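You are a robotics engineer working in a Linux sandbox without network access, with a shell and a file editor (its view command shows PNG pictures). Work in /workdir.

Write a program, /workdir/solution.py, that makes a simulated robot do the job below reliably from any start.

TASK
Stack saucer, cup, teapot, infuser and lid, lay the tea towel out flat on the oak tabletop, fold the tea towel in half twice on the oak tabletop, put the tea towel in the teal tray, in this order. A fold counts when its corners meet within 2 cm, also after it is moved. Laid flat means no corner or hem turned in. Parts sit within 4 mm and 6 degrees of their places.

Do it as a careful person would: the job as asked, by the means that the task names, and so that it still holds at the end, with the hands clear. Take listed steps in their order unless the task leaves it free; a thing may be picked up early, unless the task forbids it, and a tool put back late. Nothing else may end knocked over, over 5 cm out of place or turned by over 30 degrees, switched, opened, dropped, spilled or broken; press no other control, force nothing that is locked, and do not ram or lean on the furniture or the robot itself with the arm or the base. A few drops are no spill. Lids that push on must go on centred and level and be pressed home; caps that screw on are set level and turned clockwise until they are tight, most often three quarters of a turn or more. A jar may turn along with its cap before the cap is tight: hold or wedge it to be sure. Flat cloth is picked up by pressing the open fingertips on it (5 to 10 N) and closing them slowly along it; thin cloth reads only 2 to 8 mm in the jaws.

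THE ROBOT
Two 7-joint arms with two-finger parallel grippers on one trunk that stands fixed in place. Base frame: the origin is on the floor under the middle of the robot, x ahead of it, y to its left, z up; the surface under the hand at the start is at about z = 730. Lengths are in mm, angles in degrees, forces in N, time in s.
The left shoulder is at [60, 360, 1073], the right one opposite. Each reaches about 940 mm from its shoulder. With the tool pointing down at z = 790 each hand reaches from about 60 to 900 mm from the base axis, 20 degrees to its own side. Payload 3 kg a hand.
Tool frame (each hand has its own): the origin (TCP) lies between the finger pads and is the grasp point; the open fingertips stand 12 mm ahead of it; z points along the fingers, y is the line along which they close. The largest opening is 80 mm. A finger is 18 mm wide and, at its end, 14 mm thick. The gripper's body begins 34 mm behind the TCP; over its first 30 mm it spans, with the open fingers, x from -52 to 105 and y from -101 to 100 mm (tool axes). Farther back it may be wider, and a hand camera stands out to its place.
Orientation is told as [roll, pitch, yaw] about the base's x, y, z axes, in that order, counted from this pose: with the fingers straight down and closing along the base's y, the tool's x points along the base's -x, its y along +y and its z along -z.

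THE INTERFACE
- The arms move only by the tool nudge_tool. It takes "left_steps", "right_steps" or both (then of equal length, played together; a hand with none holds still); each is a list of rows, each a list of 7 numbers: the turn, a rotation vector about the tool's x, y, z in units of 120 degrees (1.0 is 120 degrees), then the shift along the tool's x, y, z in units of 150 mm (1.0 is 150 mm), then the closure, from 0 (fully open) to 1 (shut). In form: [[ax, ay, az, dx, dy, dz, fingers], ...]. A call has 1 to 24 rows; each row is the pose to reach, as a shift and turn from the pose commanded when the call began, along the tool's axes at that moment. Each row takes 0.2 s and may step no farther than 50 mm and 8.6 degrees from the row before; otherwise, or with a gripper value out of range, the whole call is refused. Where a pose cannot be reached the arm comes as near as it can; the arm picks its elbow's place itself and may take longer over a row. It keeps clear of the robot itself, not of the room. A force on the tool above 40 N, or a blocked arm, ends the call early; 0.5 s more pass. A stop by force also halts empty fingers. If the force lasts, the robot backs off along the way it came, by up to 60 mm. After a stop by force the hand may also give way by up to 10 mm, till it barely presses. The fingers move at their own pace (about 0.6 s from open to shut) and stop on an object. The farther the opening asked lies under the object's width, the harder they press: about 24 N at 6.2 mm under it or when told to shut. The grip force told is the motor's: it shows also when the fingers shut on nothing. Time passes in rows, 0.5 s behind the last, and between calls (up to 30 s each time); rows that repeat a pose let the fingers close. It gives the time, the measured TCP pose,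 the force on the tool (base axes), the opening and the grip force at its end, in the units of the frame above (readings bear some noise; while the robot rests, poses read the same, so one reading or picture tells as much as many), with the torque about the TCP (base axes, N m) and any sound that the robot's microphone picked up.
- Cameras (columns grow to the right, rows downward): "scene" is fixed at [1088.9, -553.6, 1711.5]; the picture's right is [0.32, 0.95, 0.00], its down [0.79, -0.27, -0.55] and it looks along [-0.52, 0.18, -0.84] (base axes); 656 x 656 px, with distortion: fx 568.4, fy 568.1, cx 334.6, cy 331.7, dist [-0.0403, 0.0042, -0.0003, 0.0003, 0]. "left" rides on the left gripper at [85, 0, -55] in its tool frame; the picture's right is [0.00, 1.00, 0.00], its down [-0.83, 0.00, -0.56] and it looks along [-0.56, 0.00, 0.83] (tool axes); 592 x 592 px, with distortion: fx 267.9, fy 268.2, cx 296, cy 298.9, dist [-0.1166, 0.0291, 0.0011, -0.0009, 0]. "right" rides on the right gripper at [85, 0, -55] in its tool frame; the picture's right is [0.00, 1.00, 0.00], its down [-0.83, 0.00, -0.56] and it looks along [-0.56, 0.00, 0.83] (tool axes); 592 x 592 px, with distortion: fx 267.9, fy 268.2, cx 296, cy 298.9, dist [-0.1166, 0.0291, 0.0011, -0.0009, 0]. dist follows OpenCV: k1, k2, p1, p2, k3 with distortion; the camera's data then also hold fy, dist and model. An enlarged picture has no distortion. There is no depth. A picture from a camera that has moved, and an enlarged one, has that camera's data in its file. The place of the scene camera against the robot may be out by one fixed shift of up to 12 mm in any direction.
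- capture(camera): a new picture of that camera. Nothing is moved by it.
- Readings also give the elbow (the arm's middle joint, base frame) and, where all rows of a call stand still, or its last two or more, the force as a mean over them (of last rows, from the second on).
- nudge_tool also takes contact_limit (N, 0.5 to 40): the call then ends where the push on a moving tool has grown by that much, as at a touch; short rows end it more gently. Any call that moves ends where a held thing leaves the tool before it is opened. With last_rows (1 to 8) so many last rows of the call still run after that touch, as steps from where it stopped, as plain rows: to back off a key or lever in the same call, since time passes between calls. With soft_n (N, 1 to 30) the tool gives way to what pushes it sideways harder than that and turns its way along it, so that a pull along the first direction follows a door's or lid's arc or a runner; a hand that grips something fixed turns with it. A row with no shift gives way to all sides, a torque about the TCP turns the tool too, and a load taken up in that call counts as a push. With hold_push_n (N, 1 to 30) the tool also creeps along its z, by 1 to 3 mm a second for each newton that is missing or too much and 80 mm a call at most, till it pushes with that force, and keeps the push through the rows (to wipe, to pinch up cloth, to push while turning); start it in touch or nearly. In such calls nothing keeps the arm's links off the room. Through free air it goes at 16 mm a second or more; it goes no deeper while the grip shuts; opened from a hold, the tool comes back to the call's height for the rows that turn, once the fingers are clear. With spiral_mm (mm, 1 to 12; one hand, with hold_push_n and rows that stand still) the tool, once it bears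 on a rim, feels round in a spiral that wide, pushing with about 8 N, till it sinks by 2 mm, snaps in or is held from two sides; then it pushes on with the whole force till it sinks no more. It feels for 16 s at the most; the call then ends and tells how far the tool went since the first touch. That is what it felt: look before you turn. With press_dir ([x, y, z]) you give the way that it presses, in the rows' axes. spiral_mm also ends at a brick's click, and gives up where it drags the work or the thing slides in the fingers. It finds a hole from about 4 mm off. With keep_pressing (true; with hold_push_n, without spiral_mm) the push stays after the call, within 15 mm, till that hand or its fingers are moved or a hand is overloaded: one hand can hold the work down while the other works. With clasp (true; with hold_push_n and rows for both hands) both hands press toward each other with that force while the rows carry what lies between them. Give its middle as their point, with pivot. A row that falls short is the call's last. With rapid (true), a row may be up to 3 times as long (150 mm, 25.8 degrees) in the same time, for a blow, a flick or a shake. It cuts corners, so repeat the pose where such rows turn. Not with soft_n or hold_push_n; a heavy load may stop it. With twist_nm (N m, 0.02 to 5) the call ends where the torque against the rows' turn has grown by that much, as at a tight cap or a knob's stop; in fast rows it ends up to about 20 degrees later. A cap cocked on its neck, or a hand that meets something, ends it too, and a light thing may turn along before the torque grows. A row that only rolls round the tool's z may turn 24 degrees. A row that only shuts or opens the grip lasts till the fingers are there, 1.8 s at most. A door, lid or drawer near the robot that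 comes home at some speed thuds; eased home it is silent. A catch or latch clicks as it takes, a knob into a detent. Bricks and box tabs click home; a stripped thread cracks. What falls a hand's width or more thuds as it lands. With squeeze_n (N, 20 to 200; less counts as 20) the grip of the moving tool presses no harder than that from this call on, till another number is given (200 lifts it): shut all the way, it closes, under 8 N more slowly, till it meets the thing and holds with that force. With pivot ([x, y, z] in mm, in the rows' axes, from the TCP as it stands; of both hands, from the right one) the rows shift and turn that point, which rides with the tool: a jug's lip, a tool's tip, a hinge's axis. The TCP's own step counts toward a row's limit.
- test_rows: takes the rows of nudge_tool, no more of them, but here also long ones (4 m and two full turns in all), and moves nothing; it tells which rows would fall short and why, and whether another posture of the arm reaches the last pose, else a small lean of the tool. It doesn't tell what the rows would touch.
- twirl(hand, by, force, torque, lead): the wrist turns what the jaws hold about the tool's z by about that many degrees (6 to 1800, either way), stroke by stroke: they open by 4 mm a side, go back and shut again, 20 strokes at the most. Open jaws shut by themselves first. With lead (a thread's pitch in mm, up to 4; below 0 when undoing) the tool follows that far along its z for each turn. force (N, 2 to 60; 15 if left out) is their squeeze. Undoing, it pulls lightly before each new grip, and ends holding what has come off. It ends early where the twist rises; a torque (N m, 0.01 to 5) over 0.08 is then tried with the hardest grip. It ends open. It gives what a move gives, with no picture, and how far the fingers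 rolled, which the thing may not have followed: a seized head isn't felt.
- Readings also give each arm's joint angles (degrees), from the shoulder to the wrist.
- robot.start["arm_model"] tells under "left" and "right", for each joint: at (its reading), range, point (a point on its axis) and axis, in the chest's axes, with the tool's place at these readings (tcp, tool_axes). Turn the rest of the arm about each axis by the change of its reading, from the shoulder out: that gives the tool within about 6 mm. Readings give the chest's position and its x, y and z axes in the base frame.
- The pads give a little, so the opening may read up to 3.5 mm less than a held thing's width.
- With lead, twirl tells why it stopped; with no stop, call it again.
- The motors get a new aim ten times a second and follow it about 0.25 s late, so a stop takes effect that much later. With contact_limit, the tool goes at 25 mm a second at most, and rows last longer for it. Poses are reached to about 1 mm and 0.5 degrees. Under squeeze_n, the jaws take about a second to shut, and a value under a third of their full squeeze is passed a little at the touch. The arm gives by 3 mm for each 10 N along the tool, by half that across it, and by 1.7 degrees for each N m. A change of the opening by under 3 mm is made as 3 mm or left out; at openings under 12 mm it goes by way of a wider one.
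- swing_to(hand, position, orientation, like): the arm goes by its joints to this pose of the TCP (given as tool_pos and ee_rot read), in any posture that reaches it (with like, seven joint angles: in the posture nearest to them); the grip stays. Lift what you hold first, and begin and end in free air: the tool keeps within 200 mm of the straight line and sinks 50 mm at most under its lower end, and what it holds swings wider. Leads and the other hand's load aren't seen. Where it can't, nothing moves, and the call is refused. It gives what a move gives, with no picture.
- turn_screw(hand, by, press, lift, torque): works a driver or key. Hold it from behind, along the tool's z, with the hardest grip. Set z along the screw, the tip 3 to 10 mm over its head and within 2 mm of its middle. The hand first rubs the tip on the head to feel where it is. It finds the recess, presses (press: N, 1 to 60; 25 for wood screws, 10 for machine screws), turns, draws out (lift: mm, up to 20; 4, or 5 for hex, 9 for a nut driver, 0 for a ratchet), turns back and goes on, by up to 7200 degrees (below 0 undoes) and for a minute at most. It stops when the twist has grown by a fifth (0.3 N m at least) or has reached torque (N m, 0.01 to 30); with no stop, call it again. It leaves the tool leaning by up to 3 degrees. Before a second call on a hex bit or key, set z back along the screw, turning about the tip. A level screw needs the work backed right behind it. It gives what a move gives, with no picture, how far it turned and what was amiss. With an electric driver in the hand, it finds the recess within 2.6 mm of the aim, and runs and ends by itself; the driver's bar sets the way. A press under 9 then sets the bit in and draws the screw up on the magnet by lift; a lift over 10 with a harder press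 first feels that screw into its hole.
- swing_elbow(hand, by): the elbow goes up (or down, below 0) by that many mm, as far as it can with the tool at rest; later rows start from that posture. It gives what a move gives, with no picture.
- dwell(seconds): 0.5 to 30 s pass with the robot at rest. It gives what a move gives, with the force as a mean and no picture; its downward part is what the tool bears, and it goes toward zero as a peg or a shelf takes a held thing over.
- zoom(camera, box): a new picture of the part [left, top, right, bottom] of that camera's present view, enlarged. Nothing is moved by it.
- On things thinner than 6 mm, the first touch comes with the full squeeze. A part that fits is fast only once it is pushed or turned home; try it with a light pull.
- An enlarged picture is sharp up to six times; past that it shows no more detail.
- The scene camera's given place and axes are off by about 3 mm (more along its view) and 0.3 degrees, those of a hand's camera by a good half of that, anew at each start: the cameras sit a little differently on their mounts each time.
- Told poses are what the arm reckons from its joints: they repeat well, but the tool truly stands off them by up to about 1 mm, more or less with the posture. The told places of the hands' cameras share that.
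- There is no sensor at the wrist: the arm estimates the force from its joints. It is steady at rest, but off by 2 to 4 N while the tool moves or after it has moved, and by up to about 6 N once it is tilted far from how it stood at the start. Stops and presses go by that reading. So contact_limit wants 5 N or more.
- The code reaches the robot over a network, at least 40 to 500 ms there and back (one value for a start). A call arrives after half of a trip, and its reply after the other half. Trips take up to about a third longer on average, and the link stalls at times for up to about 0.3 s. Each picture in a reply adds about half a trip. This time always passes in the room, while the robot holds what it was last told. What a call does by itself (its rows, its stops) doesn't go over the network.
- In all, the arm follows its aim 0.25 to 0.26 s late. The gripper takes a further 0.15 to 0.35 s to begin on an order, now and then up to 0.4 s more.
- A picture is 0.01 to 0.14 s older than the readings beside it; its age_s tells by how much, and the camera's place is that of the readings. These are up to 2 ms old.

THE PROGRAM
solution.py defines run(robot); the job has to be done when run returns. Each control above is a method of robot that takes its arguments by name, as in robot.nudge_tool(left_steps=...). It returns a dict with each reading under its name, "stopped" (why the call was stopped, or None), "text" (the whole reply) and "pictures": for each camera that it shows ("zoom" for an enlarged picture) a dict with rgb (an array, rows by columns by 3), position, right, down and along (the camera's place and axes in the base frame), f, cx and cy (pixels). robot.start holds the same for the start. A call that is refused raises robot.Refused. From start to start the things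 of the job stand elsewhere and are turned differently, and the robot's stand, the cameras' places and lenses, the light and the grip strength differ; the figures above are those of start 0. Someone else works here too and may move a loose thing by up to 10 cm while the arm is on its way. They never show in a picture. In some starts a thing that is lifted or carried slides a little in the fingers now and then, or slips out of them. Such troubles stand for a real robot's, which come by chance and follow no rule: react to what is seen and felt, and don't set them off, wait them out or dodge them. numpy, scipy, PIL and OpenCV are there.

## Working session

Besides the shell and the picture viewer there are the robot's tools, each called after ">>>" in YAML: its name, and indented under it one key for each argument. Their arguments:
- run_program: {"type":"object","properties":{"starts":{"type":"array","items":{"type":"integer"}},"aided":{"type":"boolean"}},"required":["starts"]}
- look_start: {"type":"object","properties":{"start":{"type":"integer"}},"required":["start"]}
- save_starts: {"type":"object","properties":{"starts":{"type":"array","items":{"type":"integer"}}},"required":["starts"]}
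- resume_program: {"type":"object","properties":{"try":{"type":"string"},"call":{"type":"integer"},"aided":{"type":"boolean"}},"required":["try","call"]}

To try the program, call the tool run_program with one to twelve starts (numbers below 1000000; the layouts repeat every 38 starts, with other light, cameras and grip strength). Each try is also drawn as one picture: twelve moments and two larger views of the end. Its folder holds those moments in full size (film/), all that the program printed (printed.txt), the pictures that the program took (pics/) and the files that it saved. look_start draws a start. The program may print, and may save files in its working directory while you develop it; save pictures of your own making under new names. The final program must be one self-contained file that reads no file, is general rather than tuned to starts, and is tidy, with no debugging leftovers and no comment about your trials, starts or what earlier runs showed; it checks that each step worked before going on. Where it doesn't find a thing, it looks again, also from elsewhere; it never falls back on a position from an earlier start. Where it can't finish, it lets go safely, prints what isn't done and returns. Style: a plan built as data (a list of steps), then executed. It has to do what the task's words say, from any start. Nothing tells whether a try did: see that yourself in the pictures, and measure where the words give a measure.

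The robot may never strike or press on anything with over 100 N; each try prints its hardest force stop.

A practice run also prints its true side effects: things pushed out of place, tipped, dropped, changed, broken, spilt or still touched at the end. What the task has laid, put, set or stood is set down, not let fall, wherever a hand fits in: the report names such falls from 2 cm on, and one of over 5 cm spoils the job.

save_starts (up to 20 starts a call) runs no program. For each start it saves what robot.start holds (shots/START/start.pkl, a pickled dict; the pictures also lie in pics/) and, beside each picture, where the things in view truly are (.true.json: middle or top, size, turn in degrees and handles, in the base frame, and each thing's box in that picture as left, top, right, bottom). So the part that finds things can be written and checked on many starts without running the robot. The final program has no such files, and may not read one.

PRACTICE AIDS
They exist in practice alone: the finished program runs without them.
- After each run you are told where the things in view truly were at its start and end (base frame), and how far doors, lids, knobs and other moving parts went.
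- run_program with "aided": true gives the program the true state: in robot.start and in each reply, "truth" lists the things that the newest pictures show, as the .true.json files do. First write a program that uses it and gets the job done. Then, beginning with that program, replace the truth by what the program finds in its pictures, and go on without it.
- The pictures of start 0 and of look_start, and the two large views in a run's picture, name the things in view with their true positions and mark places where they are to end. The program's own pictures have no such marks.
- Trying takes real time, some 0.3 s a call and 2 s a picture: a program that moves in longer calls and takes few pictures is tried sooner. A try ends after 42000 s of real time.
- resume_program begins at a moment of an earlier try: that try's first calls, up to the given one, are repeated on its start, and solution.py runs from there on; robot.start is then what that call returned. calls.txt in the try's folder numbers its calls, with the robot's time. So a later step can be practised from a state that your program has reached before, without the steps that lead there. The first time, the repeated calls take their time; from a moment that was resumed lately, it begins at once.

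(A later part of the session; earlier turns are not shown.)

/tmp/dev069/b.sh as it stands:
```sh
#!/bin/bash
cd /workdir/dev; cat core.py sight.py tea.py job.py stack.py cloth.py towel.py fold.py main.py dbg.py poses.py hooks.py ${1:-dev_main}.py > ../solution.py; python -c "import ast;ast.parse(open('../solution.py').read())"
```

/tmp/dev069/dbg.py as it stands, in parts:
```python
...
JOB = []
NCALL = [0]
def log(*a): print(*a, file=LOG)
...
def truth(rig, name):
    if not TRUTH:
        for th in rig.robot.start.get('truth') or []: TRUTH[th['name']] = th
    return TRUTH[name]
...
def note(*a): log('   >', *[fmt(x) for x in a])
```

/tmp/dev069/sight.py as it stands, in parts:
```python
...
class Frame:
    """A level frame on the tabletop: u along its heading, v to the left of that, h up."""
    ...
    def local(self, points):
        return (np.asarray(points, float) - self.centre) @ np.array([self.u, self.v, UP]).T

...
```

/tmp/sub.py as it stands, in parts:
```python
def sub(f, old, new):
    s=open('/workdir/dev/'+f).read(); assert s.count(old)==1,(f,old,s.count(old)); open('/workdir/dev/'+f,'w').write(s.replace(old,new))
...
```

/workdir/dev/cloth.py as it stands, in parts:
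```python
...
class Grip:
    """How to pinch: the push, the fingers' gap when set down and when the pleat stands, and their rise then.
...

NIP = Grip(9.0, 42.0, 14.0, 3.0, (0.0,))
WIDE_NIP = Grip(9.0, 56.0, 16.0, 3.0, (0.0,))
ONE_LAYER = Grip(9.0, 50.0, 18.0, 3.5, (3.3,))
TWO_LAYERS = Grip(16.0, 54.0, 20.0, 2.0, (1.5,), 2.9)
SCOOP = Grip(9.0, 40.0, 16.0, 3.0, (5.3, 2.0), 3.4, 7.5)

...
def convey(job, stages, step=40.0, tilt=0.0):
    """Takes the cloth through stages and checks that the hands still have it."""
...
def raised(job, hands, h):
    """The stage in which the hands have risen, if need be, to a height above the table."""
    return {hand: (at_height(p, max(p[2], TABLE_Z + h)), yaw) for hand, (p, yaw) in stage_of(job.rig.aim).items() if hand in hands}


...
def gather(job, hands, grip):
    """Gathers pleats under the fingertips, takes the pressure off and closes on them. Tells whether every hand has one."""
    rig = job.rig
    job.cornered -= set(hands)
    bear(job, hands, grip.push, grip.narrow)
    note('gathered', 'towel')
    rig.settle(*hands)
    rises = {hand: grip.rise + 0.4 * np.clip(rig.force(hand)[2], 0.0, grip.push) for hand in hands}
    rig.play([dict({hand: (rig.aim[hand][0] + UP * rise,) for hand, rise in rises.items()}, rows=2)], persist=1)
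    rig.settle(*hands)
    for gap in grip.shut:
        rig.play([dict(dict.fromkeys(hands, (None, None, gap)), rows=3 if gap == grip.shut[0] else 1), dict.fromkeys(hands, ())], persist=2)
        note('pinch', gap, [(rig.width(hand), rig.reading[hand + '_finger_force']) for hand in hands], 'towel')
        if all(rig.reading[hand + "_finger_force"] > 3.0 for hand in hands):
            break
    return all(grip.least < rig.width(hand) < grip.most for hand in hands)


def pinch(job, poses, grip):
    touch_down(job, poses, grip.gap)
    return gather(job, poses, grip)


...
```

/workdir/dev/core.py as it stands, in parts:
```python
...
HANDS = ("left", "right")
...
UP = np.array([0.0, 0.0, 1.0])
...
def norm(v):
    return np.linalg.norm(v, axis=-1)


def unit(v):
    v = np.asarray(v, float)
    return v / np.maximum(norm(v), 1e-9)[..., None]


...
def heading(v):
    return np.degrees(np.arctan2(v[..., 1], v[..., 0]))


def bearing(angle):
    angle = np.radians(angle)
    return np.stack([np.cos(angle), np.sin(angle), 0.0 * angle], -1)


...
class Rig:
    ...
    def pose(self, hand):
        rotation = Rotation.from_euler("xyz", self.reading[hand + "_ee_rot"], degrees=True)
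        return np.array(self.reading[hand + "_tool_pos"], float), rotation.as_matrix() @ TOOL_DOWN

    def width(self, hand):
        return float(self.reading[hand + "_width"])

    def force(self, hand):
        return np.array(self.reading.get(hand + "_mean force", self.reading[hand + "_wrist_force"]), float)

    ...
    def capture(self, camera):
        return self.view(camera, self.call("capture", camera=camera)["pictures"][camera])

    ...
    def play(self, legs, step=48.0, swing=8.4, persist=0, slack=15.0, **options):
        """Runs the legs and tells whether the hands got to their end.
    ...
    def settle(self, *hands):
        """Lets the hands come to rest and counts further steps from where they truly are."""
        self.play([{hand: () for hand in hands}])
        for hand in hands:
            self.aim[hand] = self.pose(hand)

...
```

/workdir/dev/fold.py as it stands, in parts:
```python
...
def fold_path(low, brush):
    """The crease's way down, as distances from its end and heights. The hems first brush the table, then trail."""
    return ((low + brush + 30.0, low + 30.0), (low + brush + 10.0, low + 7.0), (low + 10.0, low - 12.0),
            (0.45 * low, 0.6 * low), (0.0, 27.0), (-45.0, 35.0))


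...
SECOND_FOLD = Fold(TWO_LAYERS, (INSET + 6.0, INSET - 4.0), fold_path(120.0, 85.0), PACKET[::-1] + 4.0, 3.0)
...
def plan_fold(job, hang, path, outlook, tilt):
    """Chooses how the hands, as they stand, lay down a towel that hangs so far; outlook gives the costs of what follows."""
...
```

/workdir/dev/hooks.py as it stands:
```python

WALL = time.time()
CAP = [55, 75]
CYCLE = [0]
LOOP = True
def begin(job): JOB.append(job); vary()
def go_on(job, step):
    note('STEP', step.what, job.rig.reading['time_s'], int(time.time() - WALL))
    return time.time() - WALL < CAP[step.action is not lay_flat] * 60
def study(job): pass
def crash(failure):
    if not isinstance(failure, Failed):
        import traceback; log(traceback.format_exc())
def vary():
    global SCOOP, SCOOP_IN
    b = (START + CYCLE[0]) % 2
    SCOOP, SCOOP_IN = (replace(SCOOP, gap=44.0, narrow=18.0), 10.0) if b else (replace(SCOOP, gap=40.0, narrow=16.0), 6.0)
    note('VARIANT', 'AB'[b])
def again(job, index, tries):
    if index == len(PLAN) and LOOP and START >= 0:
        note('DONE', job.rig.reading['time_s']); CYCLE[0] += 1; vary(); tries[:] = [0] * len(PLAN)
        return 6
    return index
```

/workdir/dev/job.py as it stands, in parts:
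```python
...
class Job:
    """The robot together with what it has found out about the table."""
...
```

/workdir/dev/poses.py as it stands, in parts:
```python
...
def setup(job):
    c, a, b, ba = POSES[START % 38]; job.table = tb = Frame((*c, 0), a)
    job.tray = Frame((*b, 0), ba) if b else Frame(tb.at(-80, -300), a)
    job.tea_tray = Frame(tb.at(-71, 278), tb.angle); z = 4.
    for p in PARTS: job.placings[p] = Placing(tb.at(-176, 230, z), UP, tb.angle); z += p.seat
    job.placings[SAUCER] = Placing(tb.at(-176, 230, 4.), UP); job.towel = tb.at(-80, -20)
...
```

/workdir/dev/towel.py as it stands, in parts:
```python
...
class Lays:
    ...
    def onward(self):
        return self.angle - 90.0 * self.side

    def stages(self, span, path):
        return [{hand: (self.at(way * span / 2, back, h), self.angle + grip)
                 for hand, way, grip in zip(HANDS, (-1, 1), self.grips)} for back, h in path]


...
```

```bash
cd /workdir; cat > /tmp/ed.py <<'E'
exec(open('/tmp/sub.py').read())
sub('cloth.py','''    rises = {hand: grip.rise + 0.4 * np.clip(rig.force(hand)[2], 0.0, grip.push) for hand in hands}
    rig.play([dict({hand: (rig.aim[hand][0] + UP * rise,) for hand, rise in rises.items()}, rows=2)], persist=1)
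    rig.settle(*hands)
    for gap in grip.shut:
        rig.play([dict(dict.fromkeys(hands, (None, None, gap)), rows=3 if gap == grip.shut[0] else 1), dict.fromkeys(hands, ())], persist=2)
''','''    risen = {hand: (rig.aim[hand][0] + UP * grip.rise,) for hand in hands}
    give = {hand: 0.4 * np.clip(rig.force(hand)[2], 0.0, grip.push) for hand in hands}
    rig.play([dict({hand: (risen[hand][0] + UP * give[hand],) for hand in hands}, rows=2)])
    rig.settle(*hands)
    for gap in grip.shut:
        closing = dict(dict.fromkeys(hands, (None, None, gap)), rows=3 if gap == grip.shut[0] else 1)
        rig.play([risen, closing, dict.fromkeys(hands, ())], persist=2)
''')
sub('cloth.py','''NIP = Grip(9.0, 42.0, 14.0, 3.0, (0.0,))
WIDE_NIP = Grip(9.0, 56.0, 16.0, 3.0, (0.0,))
ONE_LAYER = Grip(9.0, 50.0, 18.0, 3.5, (3.3,))
TWO_LAYERS = Grip(16.0, 54.0, 20.0, 2.0, (1.5,), 2.9)
SCOOP = Grip(9.0, 40.0, 16.0, 3.0, (5.3, 2.0), 3.4, 7.5)''','''NIP = Grip(9.0, 42.0, 14.0, 2.6, (0.0,))
WIDE_NIP = Grip(9.0, 56.0, 16.0, 2.6, (0.0,))
ONE_LAYER = Grip(9.0, 50.0, 18.0, 3.1, (3.1,))
TWO_LAYERS = Grip(9.0, 54.0, 20.0, 3.5, (5.3, 2.3), 3.3)
SCOOP = Grip(9.0, 46.0, 18.0, 2.6, (5.3, 2.0), 3.4, 7.5)''')
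E
python /tmp/ed.py; cat > dev/e45.py <<'E'

RUN = int(re.search(r'(\d+)_start', os.getcwd()).group(1))
def run(robot):
    try:
        job = Job(robot); JOB.append(job); setup(job); rig = job.rig
        rig.gap = dict(left=54.0, right=54.0)
        poses = {h: (rig.aim[h][0] - UP * 60.0, rig.aim[h][1]) for h in HANDS}
        C0 = np.array(truth(rig, 'tea towel')['own_corners'], float); C = C0.mean(0)
        hem, cre = sorted(HANDS, key=lambda h: norm(poses[h][0] - C))
        job.crease = heading(poses[cre][0] - poses[hem][0]); line0 = heading(poses['right'][0] - poses['left'][0])
        def snap(what):
            rig.capture(hem); C = np.array(truth(rig, 'tea towel')['own_corners'], float); L = Frame(rig.pose(hem)[0], job.crease).local(C)
            log('   > RES', what, NCALL[0], str(L.round().astype(int).tolist()).replace(' ', ''), [(rig.width(h), rig.reading[h + '_finger_force']) for h in (hem, cre)], rig.pose(hem)[0][2])
        h, grip = [(70.0, TWO_LAYERS), (90.0, TWO_LAYERS), (70.0, replace(TWO_LAYERS, narrow=14.0)), (70.0, replace(TWO_LAYERS, rise=7.0))][(RUN - 78) % 4]
        note('VARIANT', h, grip)
        pinch(job, {cre: poses[cre]}, TWO_LAYERS)
        p = rig.aim[cre][0]; toward = -bearing(job.crease)
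        rig.play([{cre: (p + UP * h + toward * (180.0 - np.sqrt(180.0 ** 2 - h ** 2)),)}], step=20.0, persist=2)
        pinch(job, {hem: poses[hem]}, grip); snap('shut')
        q = rig.aim[hem][0]
        for up in (25.0, 60.0, 150.0):
            rig.play([{cre: (p + UP * up,), hem: (q + UP * up,)}, {hem: ()}], step=20.0, persist=2); snap('up %d' % up)
        pull = 3.0; path = fold_path(120.0, 85.0)
        for tilt in (60.0, 35.0, 60.0):
            try: lay, tilt = plan_fold(job, SECOND_FOLD.size[0], path, partial(boarding_cost, job), tilt)
            except Stuck: note('NOWAY', tilt); continue
            line = rig.aim["right"][0] - rig.aim["left"][0]
            lift = {hand: (p + unit(line) * side * pull / 2, yaw) for side, (hand, (p, yaw)) in zip((-1, 1), raised(job, HANDS, 155.0).items())}
            *stages, tipping = lay.stages(norm(line) + pull, path); pull = 0.0
            def report(what):
                C = np.array(truth(rig, 'tea towel')['own_corners'], float); L = Frame(C.mean(0), lay.onward()).local(C)
                bot = (C0 - C0.mean(0)) @ bearing(line0 - 90.0 * lay.side) > 0; outer = (np.arange(4) < 2) == (C0[:2, 2].sum() > C0[2:, 2].sum())
                idx = [np.flatnonzero((bot == b) & (outer == o))[0] for b, o in ((1, 1), (1, 0), (0, 0), (0, 1))]
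                log('   > LAY', what, tilt, int(lay.side), 'u', (L[idx, 0] - L[idx[2], 0]).round(), 'v', (L[idx, 1] - L[idx[2], 1]).round(), 'z', (L[idx, 2] - L[idx[2], 2]).round(), 'sp', int(norm(C[:, None] - C).max()), [rig.width(h) for h in HANDS])
            convey(job, [lift] + stages, 28.0, tilt * lay.side)
            rig.capture('scene'); report('down')
    except Exception:
        import traceback; log(traceback.format_exc())
E
bash dev/b.sh e45
```

```text
(no output)
```

>>> resume_program:
  try: "072_start620"
  call: 296
  aided: true

```text
start 620: the program ran to its end; ended at 560 s after 38 calls; force stops 0; side effects: ts towel is still touched; picture: runs/078_start620/film.png
truly, at the start (base frame, mm): blue-rimmed saucer middle [392.0, 152.0, 741.0], turned -45.0 degrees; wide teacup middle [488.0, 248.0, 759.0], turned 135.0 degrees; little teapot middle [496.0, 364.0, 770.0], turned -45.0 degrees; tea infuser middle [355.0, 288.0, 758.0], turned -45.0 degrees; teapot lid middle [293.0, 227.0, 748.0], turned -45.0 degrees; tea towel middle [610.0, 62.0, 748.0], its own corners [[541.0, 33.0, 731.0], [546.0, -38.0, 731.0], [641.0, -14.0, 759.0], [624.0, 179.0, 752.0]], 24% lying open; oak tabletop top [680.0, 114.0, 730.0], turned -45.0 degrees; basket top [817.0, -166.0, 734.0], turned -47.0 degrees; wooden tea tray middle [433.0, 260.0, 737.0], turned -45.0 degrees; teal tray middle [817.0, -166.0, 747.0], turned -47.0 degrees; coffee mill drawer middle [811.0, 589.0, 944.0], slid to -0.0 (shut 0.0, open 70.0); coffee mill middle [792.0, 608.0, 982.0], turned 45.0 degrees
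truly, at the end (base frame, mm): blue-rimmed saucer middle [392.0, 152.0, 741.0], turned -45.0 degrees; wide teacup middle [383.0, 141.0, 764.0], turned -135.0 degrees; little teapot middle [392.0, 150.0, 817.0], turned 47.0 degrees; tea infuser middle [390.0, 151.0, 837.0], turned -46.0 degrees; teapot lid middle [390.0, 151.0, 869.0], turned -93.0 degrees; tea towel middle [736.0, 30.0, 737.0], its own corners [[735.0, -76.0, 741.0], [746.0, -56.0, 731.0], [732.0, -80.0, 731.0], [737.0, -83.0, 732.0]], 25% lying open; oak tabletop top [680.0, 114.0, 730.0], turned -45.0 degrees; basket top [817.0, -166.0, 734.0], turned -47.0 degrees; wooden tea tray middle [433.0, 260.0, 737.0], turned -45.0 degrees; teal tray middle [817.0, -166.0, 747.0], turned -47.0 degrees; cover board middle [974.0, 72.0, 607.0], turned -45.0 degrees; folded orange t-shirt middle [946.0, -20.0, 479.0], turned -44.0 degrees; folded yellow t-shirt middle [950.0, -10.0, 458.0], turned -46.0 degrees; linen board middle [946.0, -13.0, 444.0], turned -45.0 degrees
truly, parts that move: coffee mill drawer slides from 0 (shut) to 70 (open) mm: -0 at the start, -0 to -0 on the way, -0 at the end
```

```bash
cd /workdir; grep -E "RES|LAY|NOWAY|Trace|Error" runs/078_start620/log.txt | cut -c1-170
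```

```text
   > RES shut 17 [[-8,-119,6],[-1,118,1],[2,122,1],[-5,-117,1]] [(4.8, 13.9), (6.2, 0.1)] 750.9
   > RES up 25 19 [[-14,-116,6],[-10,113,1],[-7,117,1],[-11,-114,1]] [(4.8, 12.7), (0.0, 8.0)] 775.7
   > RES up 60 21 [[-31,-93,2],[-28,86,1],[-25,92,1],[-27,-91,1]] [(4.8, 13.6), (6.0, 0.0)] 810.3
   > RES up 150 23 [[-23,-40,44],[-19,-13,42],[-20,-17,32],[-22,-25,35]] [(4.8, 13.5), (6.0, 0.0)] 900.5
   > LAY down 60.0 1 u [20.  0.  0. 11.] v [-1.  1.  0.  7.] z [-2. -2.  0.  5.] sp 20 [6.0, 4.5]
   > LAY down 35.0 -1 u [8. 3. 0. 8.] v [11.  0.  0.  1.] z [-1. -1.  0.  2.] sp 14 [6.0, 4.2]
   > LAY down 60.0 1 u [-9.  5.  0.  2.] v [-27.  -3.   0.  -7.] z [-1. -1.  0.  9.] sp 28 [6.0, 4.2]
```

```bash
cd /workdir/dev; wc -l core.py sight.py tea.py job.py stack.py cloth.py towel.py fold.py main.py hooks.py e45.py; cat cloth.py
```

```text
   422 core.py
   128 sight.py
   192 tea.py
   223 job.py
   261 stack.py
   470 cloth.py
   598 towel.py
   245 fold.py
    54 main.py
    23 hooks.py
    38 e45.py
  2654 total


# ---------------------------------------------------------------- seeing the towel

TOWEL = np.array([392.0, 270.0])


def yellowness(view):
    red, yellow, _ = np.moveaxis(view.tones, -1, 0)
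    return (ramp(yellow - red, 0.28, 0.62) * ramp(red, -0.2, -0.05)).astype(np.float32)


def outer_contour(mask):
    """The columns and rows round a mask's largest patch."""
    return max(cv2.findContours(mask.astype(np.uint8), cv2.RETR_EXTERNAL, cv2.CHAIN_APPROX_NONE)[0], key=len)[:, 0]


@dataclass
class Tip:
    """A pointed place of the outline, with ways to pinch it (a cost, the middle and the tool's yaw).

    free is its distance from the nearest notch, where another flap may begin to cover it.
    """
    point: np.ndarray
    angle: float
    pinches: list
    free: float = np.inf


class Outline:
    """The towel as it shows from above: its area, its middle, and points 2 mm apart round its rim."""
    CELL = 1.5

    def __init__(self, views, table):
        points = table.grid(TABLE_HALF[0] + 45.0, TABLE_HALF[1], self.CELL, 2.0)[:-int(45.0 / self.CELL)]
        cover, count = pooled(views, [yellowness(view) for view in views], points)
        labels, number = ndimage.label(ndimage.binary_opening(ndimage.gaussian_filter(cover, 0.7) > 0.5))
        sizes = np.bincount(labels.ravel(), minlength=2)[1:] * self.CELL ** 2
        if sizes.max() < 1500.0:
            raise Failed("the towel was not seen")
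        mask = ndimage.binary_fill_holes(labels == np.argmax(sizes) + 1)
        self.area, self.middle = mask.sum() * self.CELL ** 2, points[mask].mean(0)
        columns, rows = outer_contour(mask).T
        rim = ndimage.gaussian_filter1d(points[rows, columns], 1.0, axis=0, mode="wrap")
        length = np.cumsum(norm(rim - np.roll(rim, 1, 0)))
        chosen = np.searchsorted(length, np.arange(0.0, length[-1], 2.0))
        self.rim, self.sure = rim[chosen], ndimage.binary_erosion(count > 0, iterations=3, border_value=1)[rows, columns][chosen]
        if np.cross(self.rim, np.roll(self.rim, -1, 0))[:, 2].sum() < 0:
            self.rim, self.sure = self.rim[::-1], self.sure[::-1]
        self.rim += np.cross(unit(np.roll(self.rim, -2, 0) - np.roll(self.rim, 2, 0)), UP) * self.CELL / 2

    def angles(self, reach):
        """The inner angle at each point of the rim, between chords over so many points, and the way that halves it."""
        ahead, behind = (unit(np.roll(self.rim, way * reach, 0) - self.rim) for way in (-1, 1))
        return (heading(behind) - heading(ahead)) % 360.0, unit(ahead + behind)

    def tips(self):
        rim, count, (angle, halving), (bend, _) = self.rim, len(self.rim), self.angles(18), self.angles(9)
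        sharpest = (angle == ndimage.minimum_filter1d(angle, 31, mode="wrap")) & (angle < 140.0)
        notches = rim[(bend == ndimage.maximum_filter1d(bend, 21, mode="wrap")) & (bend > 205.0)]
        tips = []
        for i in np.flatnonzero(sharpest & ndimage.minimum_filter1d(self.sure, 31, mode="wrap")):
            pinches = []
            for way in (1, -1):
                near, middle, far, across = (rim[(i + way * k) % count] for k in (4, 15, 27, -15))
                inward = np.cross(UP, unit(far - near)) * way
                point = middle + inward * min(12.0, norm(across - middle) / 2)
                pinches += [(abs(skew) / 4.0, point, heading(inward) + skew) for skew in (0.0, -20.0, 20.0)]
            pinches += [(cost, rim[i] + halving[i] * 34.0, heading(halving[i]) + skew) for cost, skew in ((12.0, 90.0), (18.0, 0.0))]
            tips.append(Tip(rim[i], angle[i], pinches, norm(notches - rim[i]).min(initial=np.inf)))
        return tips

    def box(self, angle):
        """The frame and the size of the rectangle that the rim follows, with u nearest to this heading."""
        centre, _, turned = cv2.minAreaRect(self.rim[:, :2].astype(np.float32))
        frame = Frame((*centre, 0.0), angle + wrap(turned - angle, 90.0))
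        for _ in range(3):
            local = frame.local(self.rim)[:, :2]
            half, sides, slopes = np.abs(local).max(0), np.zeros((2, 2)), []
            for axis, sign in product((0, 1), (-1, 1)):
                on = (local[:, axis] * sign > half[axis] / 2) & (np.abs(local[:, 1 - axis]) < 0.7 * half[1 - axis])
                along, out = local[on, 1 - axis], local[on, axis]
                if on.sum() < 10:
                    return frame, 2 * half
                sides[axis, (sign + 1) // 2] = np.median(out)
                slopes.append((np.polyfit(along, out, 1)[0] * (1 if axis else -1), half[1 - axis] ** 2))
            slope = np.average(np.array(slopes)[:, 0], weights=np.array(slopes)[:, 1])
            frame = Frame(frame.at(*sides.mean(1)), frame.angle + np.degrees(np.arctan(slope)))
        return frame, sides[:, 1] - sides[:, 0]

    def edges_across(self, frame, u, band=25.0):
        """Where the rim lies on both sides of a frame's u axis, near this place along it."""
        local = frame.local(self.rim)
        near = local[np.abs(local[:, 0] - u) < band, 1]
        if not (np.any(near < 0) and np.any(near > 0)):
            raise Failed("the towel has lost its shape")
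        return np.array([np.median(near[near < 0]), np.median(near[near > 0])])

    def dents(self, frame, size):
        """How far the rim stays from each corner of a rectangle, and its deepest dent anywhere."""
        corners = frame.at(size[0] / 2 * np.array([-1, -1, 1, 1]), size[1] / 2 * np.array([-1, 1, -1, 1]), 2.0)
        return norm(self.rim - corners[:, None]).min(1), -frame.outside(size / 2, self.rim).min()

    def bluntness(self, frame, size):
        """How far the rim stays from the point where its two straight runs would meet, at each corner."""
        local, gaps = frame.local(self.rim)[:, :2], []
        for signs in product((-1, 1), repeat=2):
            inside = size / 2 - local * signs
            runs = [inside[(inside[:, axis] < 25.0) & (np.abs(inside[:, 1 - axis] - 42.0) < 17.0), axis] for axis in (0, 1)]
            gaps.append(norm(inside - [np.median(run) for run in runs]).min() if all(map(len, runs)) else np.inf)
        return np.array(gaps)


def see_towel(job, closely=False):
    """The outline of the towel on the table. Closely takes two looks from right above it."""
    views = []
    for place in (job.towel, job.table.at(-120.0, -150.0), job.table.at(-120.0, 120.0), job.table.at(100.0, 0.0)):
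        if closely and not views:
            hand = job.hover(place, 360.0)
            views.append(job.capture(hand))
            job.turn_half_round(hand)
            views.append(job.capture(hand))
        else:
            views.append(job.look(place, 430.0))
        try:
            outline = Outline(views, job.table)
        except Failed:
            continue
        job.towel = outline.middle
        note('towel', outline)
        if outline.sure.mean() > 0.97 or len(views) > 3:
            return outline
    raise Lost("the towel was not found")


def scene_width(job, frame):
    """How wide the scene camera shows the towel across a frame's u axis, near its centre, where no arm hides it."""
    view, points = job.capture("scene"), frame.grid(30.0, 220.0, 5.0, 2.0)
    cover, seen = view.sample(yellowness(view), points)
    for hand in HANDS:
        offsets = posed_balls(hand, *job.rig.aim[hand]) - points[..., None, :]
        seen &= np.all(norm(np.cross(offsets, unit(view.origin - points)[..., None, :])) > BALLS + 15.0, -1)
    hidden = ~seen & (np.abs(frame.local(points)[..., 1]) < TOWEL[1] / 2)
    note('hidden', hidden.mean())
    return 5.0 * np.median(np.sum((cover > 0.5) & seen | hidden, 1))


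def lower_tips(view, guess):
    """Rays to the lowest places of the hanging towel's outline in a picture, with the outline's angle at each.

    Cloth seen edge-on is pale, so the outline takes in whatever is faintly yellow and joins the plainly yellow part.
    """
    across = np.cross(unit(at_height(guess - view.origin, 0.0)), UP)
    points = guess + np.arange(-200.0, 200.0)[:, None] * across + np.arange(-150.0, 310.0)[:, None, None] * UP
    tones, seen = view.sample(view.tones, points)
    red, yellow, _ = np.moveaxis(tones, -1, 0)
    labels = ndimage.label(seen & (yellow - red > 0.45) & (red > -0.1))[0]
    plain = np.isin(labels, np.flatnonzero(np.bincount(labels.ravel())[1:] > 300) + 1)
    if not plain.any():
        raise Failed("the hanging towel was not seen")
    tint, away = yellow - 0.7 * np.abs(red), ndimage.distance_transform_edt(~plain)
    faint = seen & (away < 55.0) & (tint > np.median(tint[(away > 25.0) & (away < 90.0)]) + 0.1)
    tips = []
    for mask in (plain, faint | plain):
        labels = ndimage.label(mask, np.ones((3, 3)))[0]
        rim = outer_contour(labels == np.argmax(np.bincount(labels[plain])))
        before, after = (unit(np.roll(rim, way * 14, 0) - rim) for way in (1, -1))
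        angle = np.degrees(np.arccos(np.clip(np.sum(before * after, -1), -1.0, 1.0)))
        height = rim[:, 1] + angle / 8.0
        lowest = (height == ndimage.minimum_filter1d(height, 41, mode="wrap")) & (height < height.min() + 70.0)
        tips += [(unit(points[rim[i, 1], rim[i, 0]] - view.origin), angle[i])
                 for i in sorted(np.flatnonzero(lowest), key=height.take)[:3]]
    return tips


def lowest_point(views, guess):
    """The lowest place of the hanging towel on which the views agree, and whether it is plainly a corner."""
    sightings, options = [[(view.origin, *tip) for tip in lower_tips(view, guess)] for view in views], []
    for some in [sightings, *combinations(sightings, 2)]:
        for origins, rays, angles in (zip(*tips) for tips in product(*some)):
            off_ray = [np.eye(3) - np.outer(ray, ray) for ray in rays]
            point = np.linalg.solve(sum(off_ray), sum(x @ origin for x, origin in zip(off_ray, origins)))
            apart = max(norm(x @ (point - origin)) for x, origin in zip(off_ray, origins))
            doubt = 8.0 * apart if some is sightings else 24.0 * apart + 60.0
            cost = point[2] + doubt + max(angles) / 4.0 + IMPOSSIBLE * (norm(point - guess) > 330.0)
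            options.append((cost, point, doubt < 100.0 and max(angles) < 130.0))
    return min(options, key=lambda option: option[0])[1:]


# ---------------------------------------------------------------- handling cloth

@dataclass
class Grip:
    """How to pinch: the push, the fingers' gap when set down and when the pleat stands, and their rise then.

    They close through the gaps in shut only till they bear on the pleat, since a hard squeeze makes layers slide on
    each other. A pleat that reads thinner than least has not taken every layer; one thicker than most has doubled.
    """
    push: float
    gap: float
    narrow: float
    rise: float
    shut: tuple
    least: float = 0.6
    most: float = np.inf


NIP = Grip(9.0, 42.0, 14.0, 2.6, (0.0,))
WIDE_NIP = Grip(9.0, 56.0, 16.0, 2.6, (0.0,))
ONE_LAYER = Grip(9.0, 50.0, 18.0, 3.1, (3.1,))
TWO_LAYERS = Grip(9.0, 54.0, 20.0, 3.5, (5.3, 2.3), 3.3)
SCOOP = Grip(9.0, 46.0, 18.0, 2.6, (5.3, 2.0), 3.4, 7.5)


def clear_of_trays(job, points):
    return np.minimum(job.tray.outside(TRAY_HALF, points), job.tea_tray.outside(TEA_TRAY_HALF, points))


def clear_of_china(job, points, radius=0.0):
    """How far points, or level discs round them, are from the tea things with their handles."""
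    room = np.inf
    for part, placing in job.placings.items():
        reach = max([part.radius] + [r for r, _ in part.limbs]) / 2 + part.radius / 2
        beside = norm((points - placing.foot)[..., :2]) - reach - radius
        room = np.minimum(room, np.maximum(beside, points[..., 2] - placing.foot[2] - part.height))
    return room


def arm_room(job, hand, p, axes):
    """How far a whole arm stays above the trays and off the tea things."""
    undersides = posed_balls(hand, p, axes) - UP * BALLS[:, None]
    return min(clear_of_china(job, undersides, BALLS).min(), undersides[:, 2].min() - TABLE_Z - TRAY_RIM)


def asides(stage, tilt):
    """How two hands that are close lean their tools toward each other, which keeps the arms apart.

    Hands that stand back to back, with their cameras outward, need little of that. A tilt turns both tools about the
    line from the left hand to the right one, as far as the table leaves room.
    """
    if len(stage) == 1:
        return dict.fromkeys(stage, 0.0)
    line = at_height(stage["right"][0] - stage["left"][0], 0.0)
    inward = {"left": unit(line), "right": -unit(line)}
    backs = sum(ramp(np.sum(bearing(stage[hand][1]) * inward[hand], -1), 0.8, 0.95) for hand in HANDS)
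    lean = 0.36 * ramp(304.0 - 62.0 * backs - norm(line), 0.0, 55.0)
    most = 14.0 + np.degrees(np.arcsin(np.clip((stage["left"][0][..., 2] - TABLE_Z - 16.0) / 107.0, 0.0, 1.0)))
    slope = np.tan(np.radians(np.clip(tilt, -most, most)))
    return {hand: inward[hand] * (lean * np.hypot(slope, 1.0))[..., None] + np.cross(UP, unit(line)) * slope[..., None] for hand in HANDS}


def poses_of(stage, tilt=0.0):
    return {hand: (stage[hand][0], leant_for_reach(hand, *stage[hand], aside)) for hand, aside in asides(stage, tilt).items()}


def stage_of(poses):
    return {hand: (p, yaw_of(axes)) for hand, (p, axes) in poses.items()}


def headroom(job, p, pointing, yaw):
    """How far the lower corners of the gripper's body stay above the table and off the trays."""
    camera, across = tool_sides(pointing, yaw)
    corners = np.array([p - 34.0 * pointing + x * camera + y * across for x, y, z in HAND_BODY if z == -34.0])
    heights = corners[..., 2] - TABLE_Z
    return np.min([np.maximum(frame.outside(half, corners), heights - top) for frame, half, top in (
        (job.table, TABLE_HALF, 0.0), (job.tray, TRAY_HALF, TRAY_RIM + 6.0), (job.tea_tray, TEA_TRAY_HALF, TEA_TRAY_RIM + 6.0))], (0, 1))


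def stage_cost(job, stage, upright=30.0, tilt=0.0):
    """The cost of hands at places, given as {hand: (positions, yaws)} for any number of candidates at once."""
    cost, arms = 0.0, []
    for hand, aside in asides(stage, tilt).items():
        p, yaw = stage[hand]
        pointing, reached = pointing_for_reach(hand, p, aside)
        arms.append(arm_balls(hand, p, pointing, yaw))
        cost = cost + upright * (1.0 - np.sum(pointing * unit(aside - UP), -1)) + ~reached * IMPOSSIBLE
        cost = cost + lacking(160.0 - np.abs(wrist_roll(hand, p, yaw)), 25.0, 4.0) + column_cost(arms[-1])
        room = clear_of_china(job, arms[-1][..., :6, :] - UP * 35.0, 45.0).min(-1)
        cost = cost + lacking(room, 35.0, 4.0) + lacking(room, 20.0, 1.0)
        cost = cost + lacking(headroom(job, p, pointing, yaw), 11.0, 0.3) + lacking(wrist_bend(hand, arms[-1]), -4.0, 2.5)
        for frame, half, rim in ((job.tray, TRAY_HALF, TRAY_RIM), (job.tea_tray, TEA_TRAY_HALF, TEA_TRAY_RIM)):
            cost = cost + lacking(np.maximum(frame.outside(half, p), p[..., 2] - TABLE_Z - rim + 28.0), 55.0, 1.5)
        cost = cost + lacking(p[..., 0], 230.0) + lacking(-job.table.local(p)[..., 0], 125.0 - TABLE_HALF[0], 2.0)
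    return cost + crowding(*arms, *(SHOULDER[other(hand)][None] for hand in stage if len(stage) == 1))


def candidate(index, shape, stage):
    """One candidate's stage out of a stage of many."""
    return {hand: (np.broadcast_to(p, (*shape, 3))[index], np.broadcast_to(yaw, shape)[index])
            for hand, (p, yaw) in stage.items()}


def legs_through(job, stages, tilt=0.0):
    """Legs through stages, with the tools leant for reach. Two hands turn round each other without parting.

    A tilt sets in on the way from the first stage to the second.
    """
    now, legs = stage_of(job.rig.aim), []
    for count, stage in enumerate(stages):
        rolls = {hand: [wrist_roll(hand, *now[hand]), wrist_roll(hand, *stage[hand])] for hand in stage}
        parts = max(max(abs(rolls[hand][1] - rolls[hand][0]) / 60.0, norm(p - now[hand][0]) / 170.0)
                    for hand, (p, _) in stage.items())
        for share in np.linspace(0.0, 1.0, int(parts) + 2)[1:]:
            places = {hand: now[hand][0] + (p - now[hand][0]) * share for hand, (p, _) in stage.items()}
            if len(stage) == 2:
                spans = [at_height(x["left"][0] - x["right"][0], 0.0) for x in (now, stage)]
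                angle = heading(spans[0]) + wrap(heading(spans[1]) - heading(spans[0])) * share
                half = bearing(angle) * np.interp(share, (0, 1), norm(spans)) / 2
                middle = (places["left"] + places["right"]) / 2
                places = {hand: at_height(middle + half * side, places[hand][2]) for hand, side in zip(HANDS, (1, -1))}
            legs.append(poses_of({hand: (p, np.interp(share, (0, 1), rolls[hand]) - wrist_roll(hand, p, 0.0))
                                  for hand, p in places.items()}, tilt * ramp(count + share, 1.0, 2.0)))
        now.update(stage)
    return legs


def choose(job, what, costs, legs_of):
    """The index of the cheapest candidate whose legs clear everything and pass a dry run, or nearly do."""
    order, posts, best = np.argsort(costs, axis=None), job.posts(), (IMPOSSIBLE, None)
    job.rig.raise_elbows(*HANDS)
    for flat in order[RANKS[RANKS < len(order)]]:
        index = np.unravel_index(flat, costs.shape)
        if costs[index] < best[0]:
            legs = legs_of(index)
            rows = job.rig.samples(legs, 60.0, 30.0)[1:]
            room = min((job.clearance(p, axes, 20.0, posts) for row in rows for p, axes, _ in row.values()), default=np.inf)
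            short = job.rig.shortfall(legs) if room > 8.0 else np.inf
            note('choose', what[:22], costs[index], room, short, [(hand[0], job.table.local(p).astype(int), int(wrap(yaw_of(y) - job.table.angle))) for hand, (p, y) in legs[-1].items()] if short < 45 else '')
            if short < 45.0 and costs[index] + 2.0 * short < best[0]:
                best = (costs[index] + 2.0 * short, index)
    if best[1] is None:
        raise Stuck("no way was found to " + what)
    return best[1]


def convey(job, stages, step=40.0, tilt=0.0):
    """Takes the cloth through stages and checks that the hands still have it."""
    arrived = job.rig.play(legs_through(job, stages, tilt), step=step, persist=4, slack=28.0)
    note('convey', 'towel')
    if not all(job.holds(hand) for stage in stages for hand in stage):
        raise Failed("the towel slipped out of the fingers")
    if not arrived:
        raise Stuck("the hands did not get through with the towel")


def raised(job, hands, h):
    """The stage in which the hands have risen, if need be, to a height above the table."""
    return {hand: (at_height(p, max(p[2], TABLE_Z + h)), yaw) for hand, (p, yaw) in stage_of(job.rig.aim).items() if hand in hands}


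def pressing_cost(job, hand, p, axes, gap, posts):
    """A cost for how badly a hand could press on the table in a pose."""
    cost = job.pose_cost(hand, p, axes, gap, posts) + chatter_cost(hand, p, axes[:, 2])
    return cost + lacking(wrist_bend(hand, posed_balls(hand, p, axes)), 3.0, 2.5) if cost < IMPOSSIBLE else cost


def press_poses(job, hand, ways, gap):
    """Costs and poses for setting both fingertips on the cloth, from ways to do so: a cost, the middle and the yaw."""
    posts, options = job.posts(), []
    for (extra, point, yaw), half_turn, lean in product(ways, (0.0, 180.0), np.arange(-40.0, 41.0, 10.0)):
        axes = tool_axes(yaw + half_turn, lean)
        p = at_height(point, TABLE_Z + 2.0 - TIP * axes[2, 2] + 9.0 * abs(axes[2, 0]))
        cost = extra + pressing_cost(job, hand, p, axes, gap, posts) + abs(lean) + lacking(30.0, abs(lean), 2.0)
        if cost < IMPOSSIBLE:
            options.append((cost + job.turn_cost(hand, p, axes) / 4, {hand: (p, axes)}))
    return options


def press_pairs(job, ways, gap):
    """The same for both hands at once, from each hand's ways."""
    options = [press_poses(job, hand, ways[hand], gap) for hand in HANDS]
    if not all(options):
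        return []
    left, right = (np.array([posed_balls(hand, *poses[hand]) for _, poses in some]) for hand, some in zip(HANDS, options))
    crowds = crowding(left[:, None], right) / 2
    return [(a[0] + b[0] + crowd, {**a[1], **b[1]})
            for (a, b), crowd in zip(product(*options), crowds.ravel()) if crowd < IMPOSSIBLE / 2]


def reachable(job, options, gap):
    """The poses of the cheapest option (cost, {hand: pose}) that a dry run finds a way to, and up from."""
    options = sorted((option for option in options if option[0] < IMPOSSIBLE), key=lambda option: option[0])
    for rank in RANKS[RANKS < len(options)]:
        poses = options[rank][1]
        job.park(*(hand for hand in HANDS if hand not in poses or rank > 2 or job.rig.twisted(hand)))
        lifted = poses_of({hand: (p + UP * 140.0, yaw_of(axes)) for hand, (p, axes) in poses.items()})
        if job.rig.can(job.legs_to(above(poses, gap)) + [poses, lifted]):
            note('reach', rank, options[rank][0], [(hand[0], job.table.local(p)[:2], yaw_of(axes) - job.table.angle, np.degrees(np.arccos(-axes[2, 2] * 0.999999))) for hand, (p, axes) in poses.items()])
            return poses
    raise Stuck("the hands do not get to the towel")


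def above(poses, gap):
    return {hand: (p + UP * 60.0, axes, gap) for hand, (p, axes) in poses.items()}


def touch_down(job, poses, gap):
    """Brings the open fingertips to just above the cloth at poses ({hand: (position, axes)})."""
    job.outline = None
    job.go(above(poses, gap))
    job.rig.play([{hand: (p + UP * h,) for hand, (p, _) in poses.items()} for h in (16.0, 9.0, 5.0)], step=24.0)


def bear(job, hands, force, narrow=None):
    """Presses the fingertips on the cloth under them and may slowly change their gap."""
    rig = job.rig
    downs, gap = {hand: -rig.aim[hand][1][2] for hand in hands}, max(rig.gap[hand] for hand in hands)
    alike = np.ptp(list(downs.values()), axis=0).max() < 0.2
    for some in [list(hands)] if alike else [[hand] for hand in hands]:
        down = [float(x) for x in unit(sum(downs[hand] for hand in some))]
        for rest in (6, 2, 2):
            legs = [dict(dict.fromkeys(some, ()), rows=rest)]
            if narrow:
                legs.append(dict(dict.fromkeys(some, (None, None, narrow)), rows=int(abs(gap - narrow) / 4.0)))
            rig.play(legs, persist=2, hold_push_n=force, press_dir=down)
            if "passed its limit" not in (rig.reading["stopped"] or ""):
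                break
            rig.gap.update({hand: rig.width(hand) for hand in some})


def press(job, poses, gap, force, narrow=None):
    touch_down(job, poses, gap)
    bear(job, poses, force, narrow)


def gather(job, hands, grip):
    """Gathers pleats under the fingertips, takes the pressure off and closes on them. Tells whether every hand has one."""
    rig = job.rig
    job.cornered -= set(hands)
    bear(job, hands, grip.push, grip.narrow)
    note('gathered', 'towel')
    rig.settle(*hands)
    risen = {hand: (rig.aim[hand][0] + UP * grip.rise,) for hand in hands}
    give = {hand: 0.4 * np.clip(rig.force(hand)[2], 0.0, grip.push) for hand in hands}
    rig.play([dict({hand: (risen[hand][0] + UP * give[hand],) for hand in hands}, rows=2)])
    rig.settle(*hands)
    for gap in grip.shut:
        closing = dict(dict.fromkeys(hands, (None, None, gap)), rows=3 if gap == grip.shut[0] else 1)
        rig.play([risen, closing, dict.fromkeys(hands, ())], persist=2)
        note('pinch', gap, [(rig.width(hand), rig.reading[hand + '_finger_force']) for hand in hands], 'towel')
        if all(rig.reading[hand + "_finger_force"] > 3.0 for hand in hands):
            break
    return all(grip.least < rig.width(hand) < grip.most for hand in hands)


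def pinch(job, poses, grip):
    touch_down(job, poses, grip.gap)
    return gather(job, poses, grip)


def release(job, hands, gap=50.0, onward=()):
    """Opens the hands and lifts them away, after going onward through any stages, which tips the pleat over."""
    rig = job.rig
    if not hands:
        return
    job.cornered -= set(hands)
    rig.play([dict.fromkeys(hands, (None, None, gap))])
    legs = legs_through(job, onward) or [{hand: (rig.aim[hand][0] + UP * 8.0,) for hand in hands}]
    rig.play(legs + [{hand: (pose[0] + UP * 80.0,) for hand, pose in legs[-1].items()}], step=30.0, persist=2)


def stretch(job, longest):
    """Parts the hands slowly until the cloth between them is taut. Gives how far apart they then are."""
    rig = job.rig
    span = rig.aim["left"][0] - rig.aim["right"][0]
    outward = unit(span) * max(longest - norm(span), 6.0) / 2
    stage = {hand: (rig.aim[hand][0] + outward * side, yaw_of(rig.aim[hand][1])) for hand, side in zip(HANDS, (1, -1))}
    rig.play([poses_of(stage)], step=10.0, contact_limit=6.0)
    note('stretch', norm(rig.pose("left")[0] - rig.pose("right")[0]), 'towel')
    return norm(rig.pose("left")[0] - rig.pose("right")[0])
```

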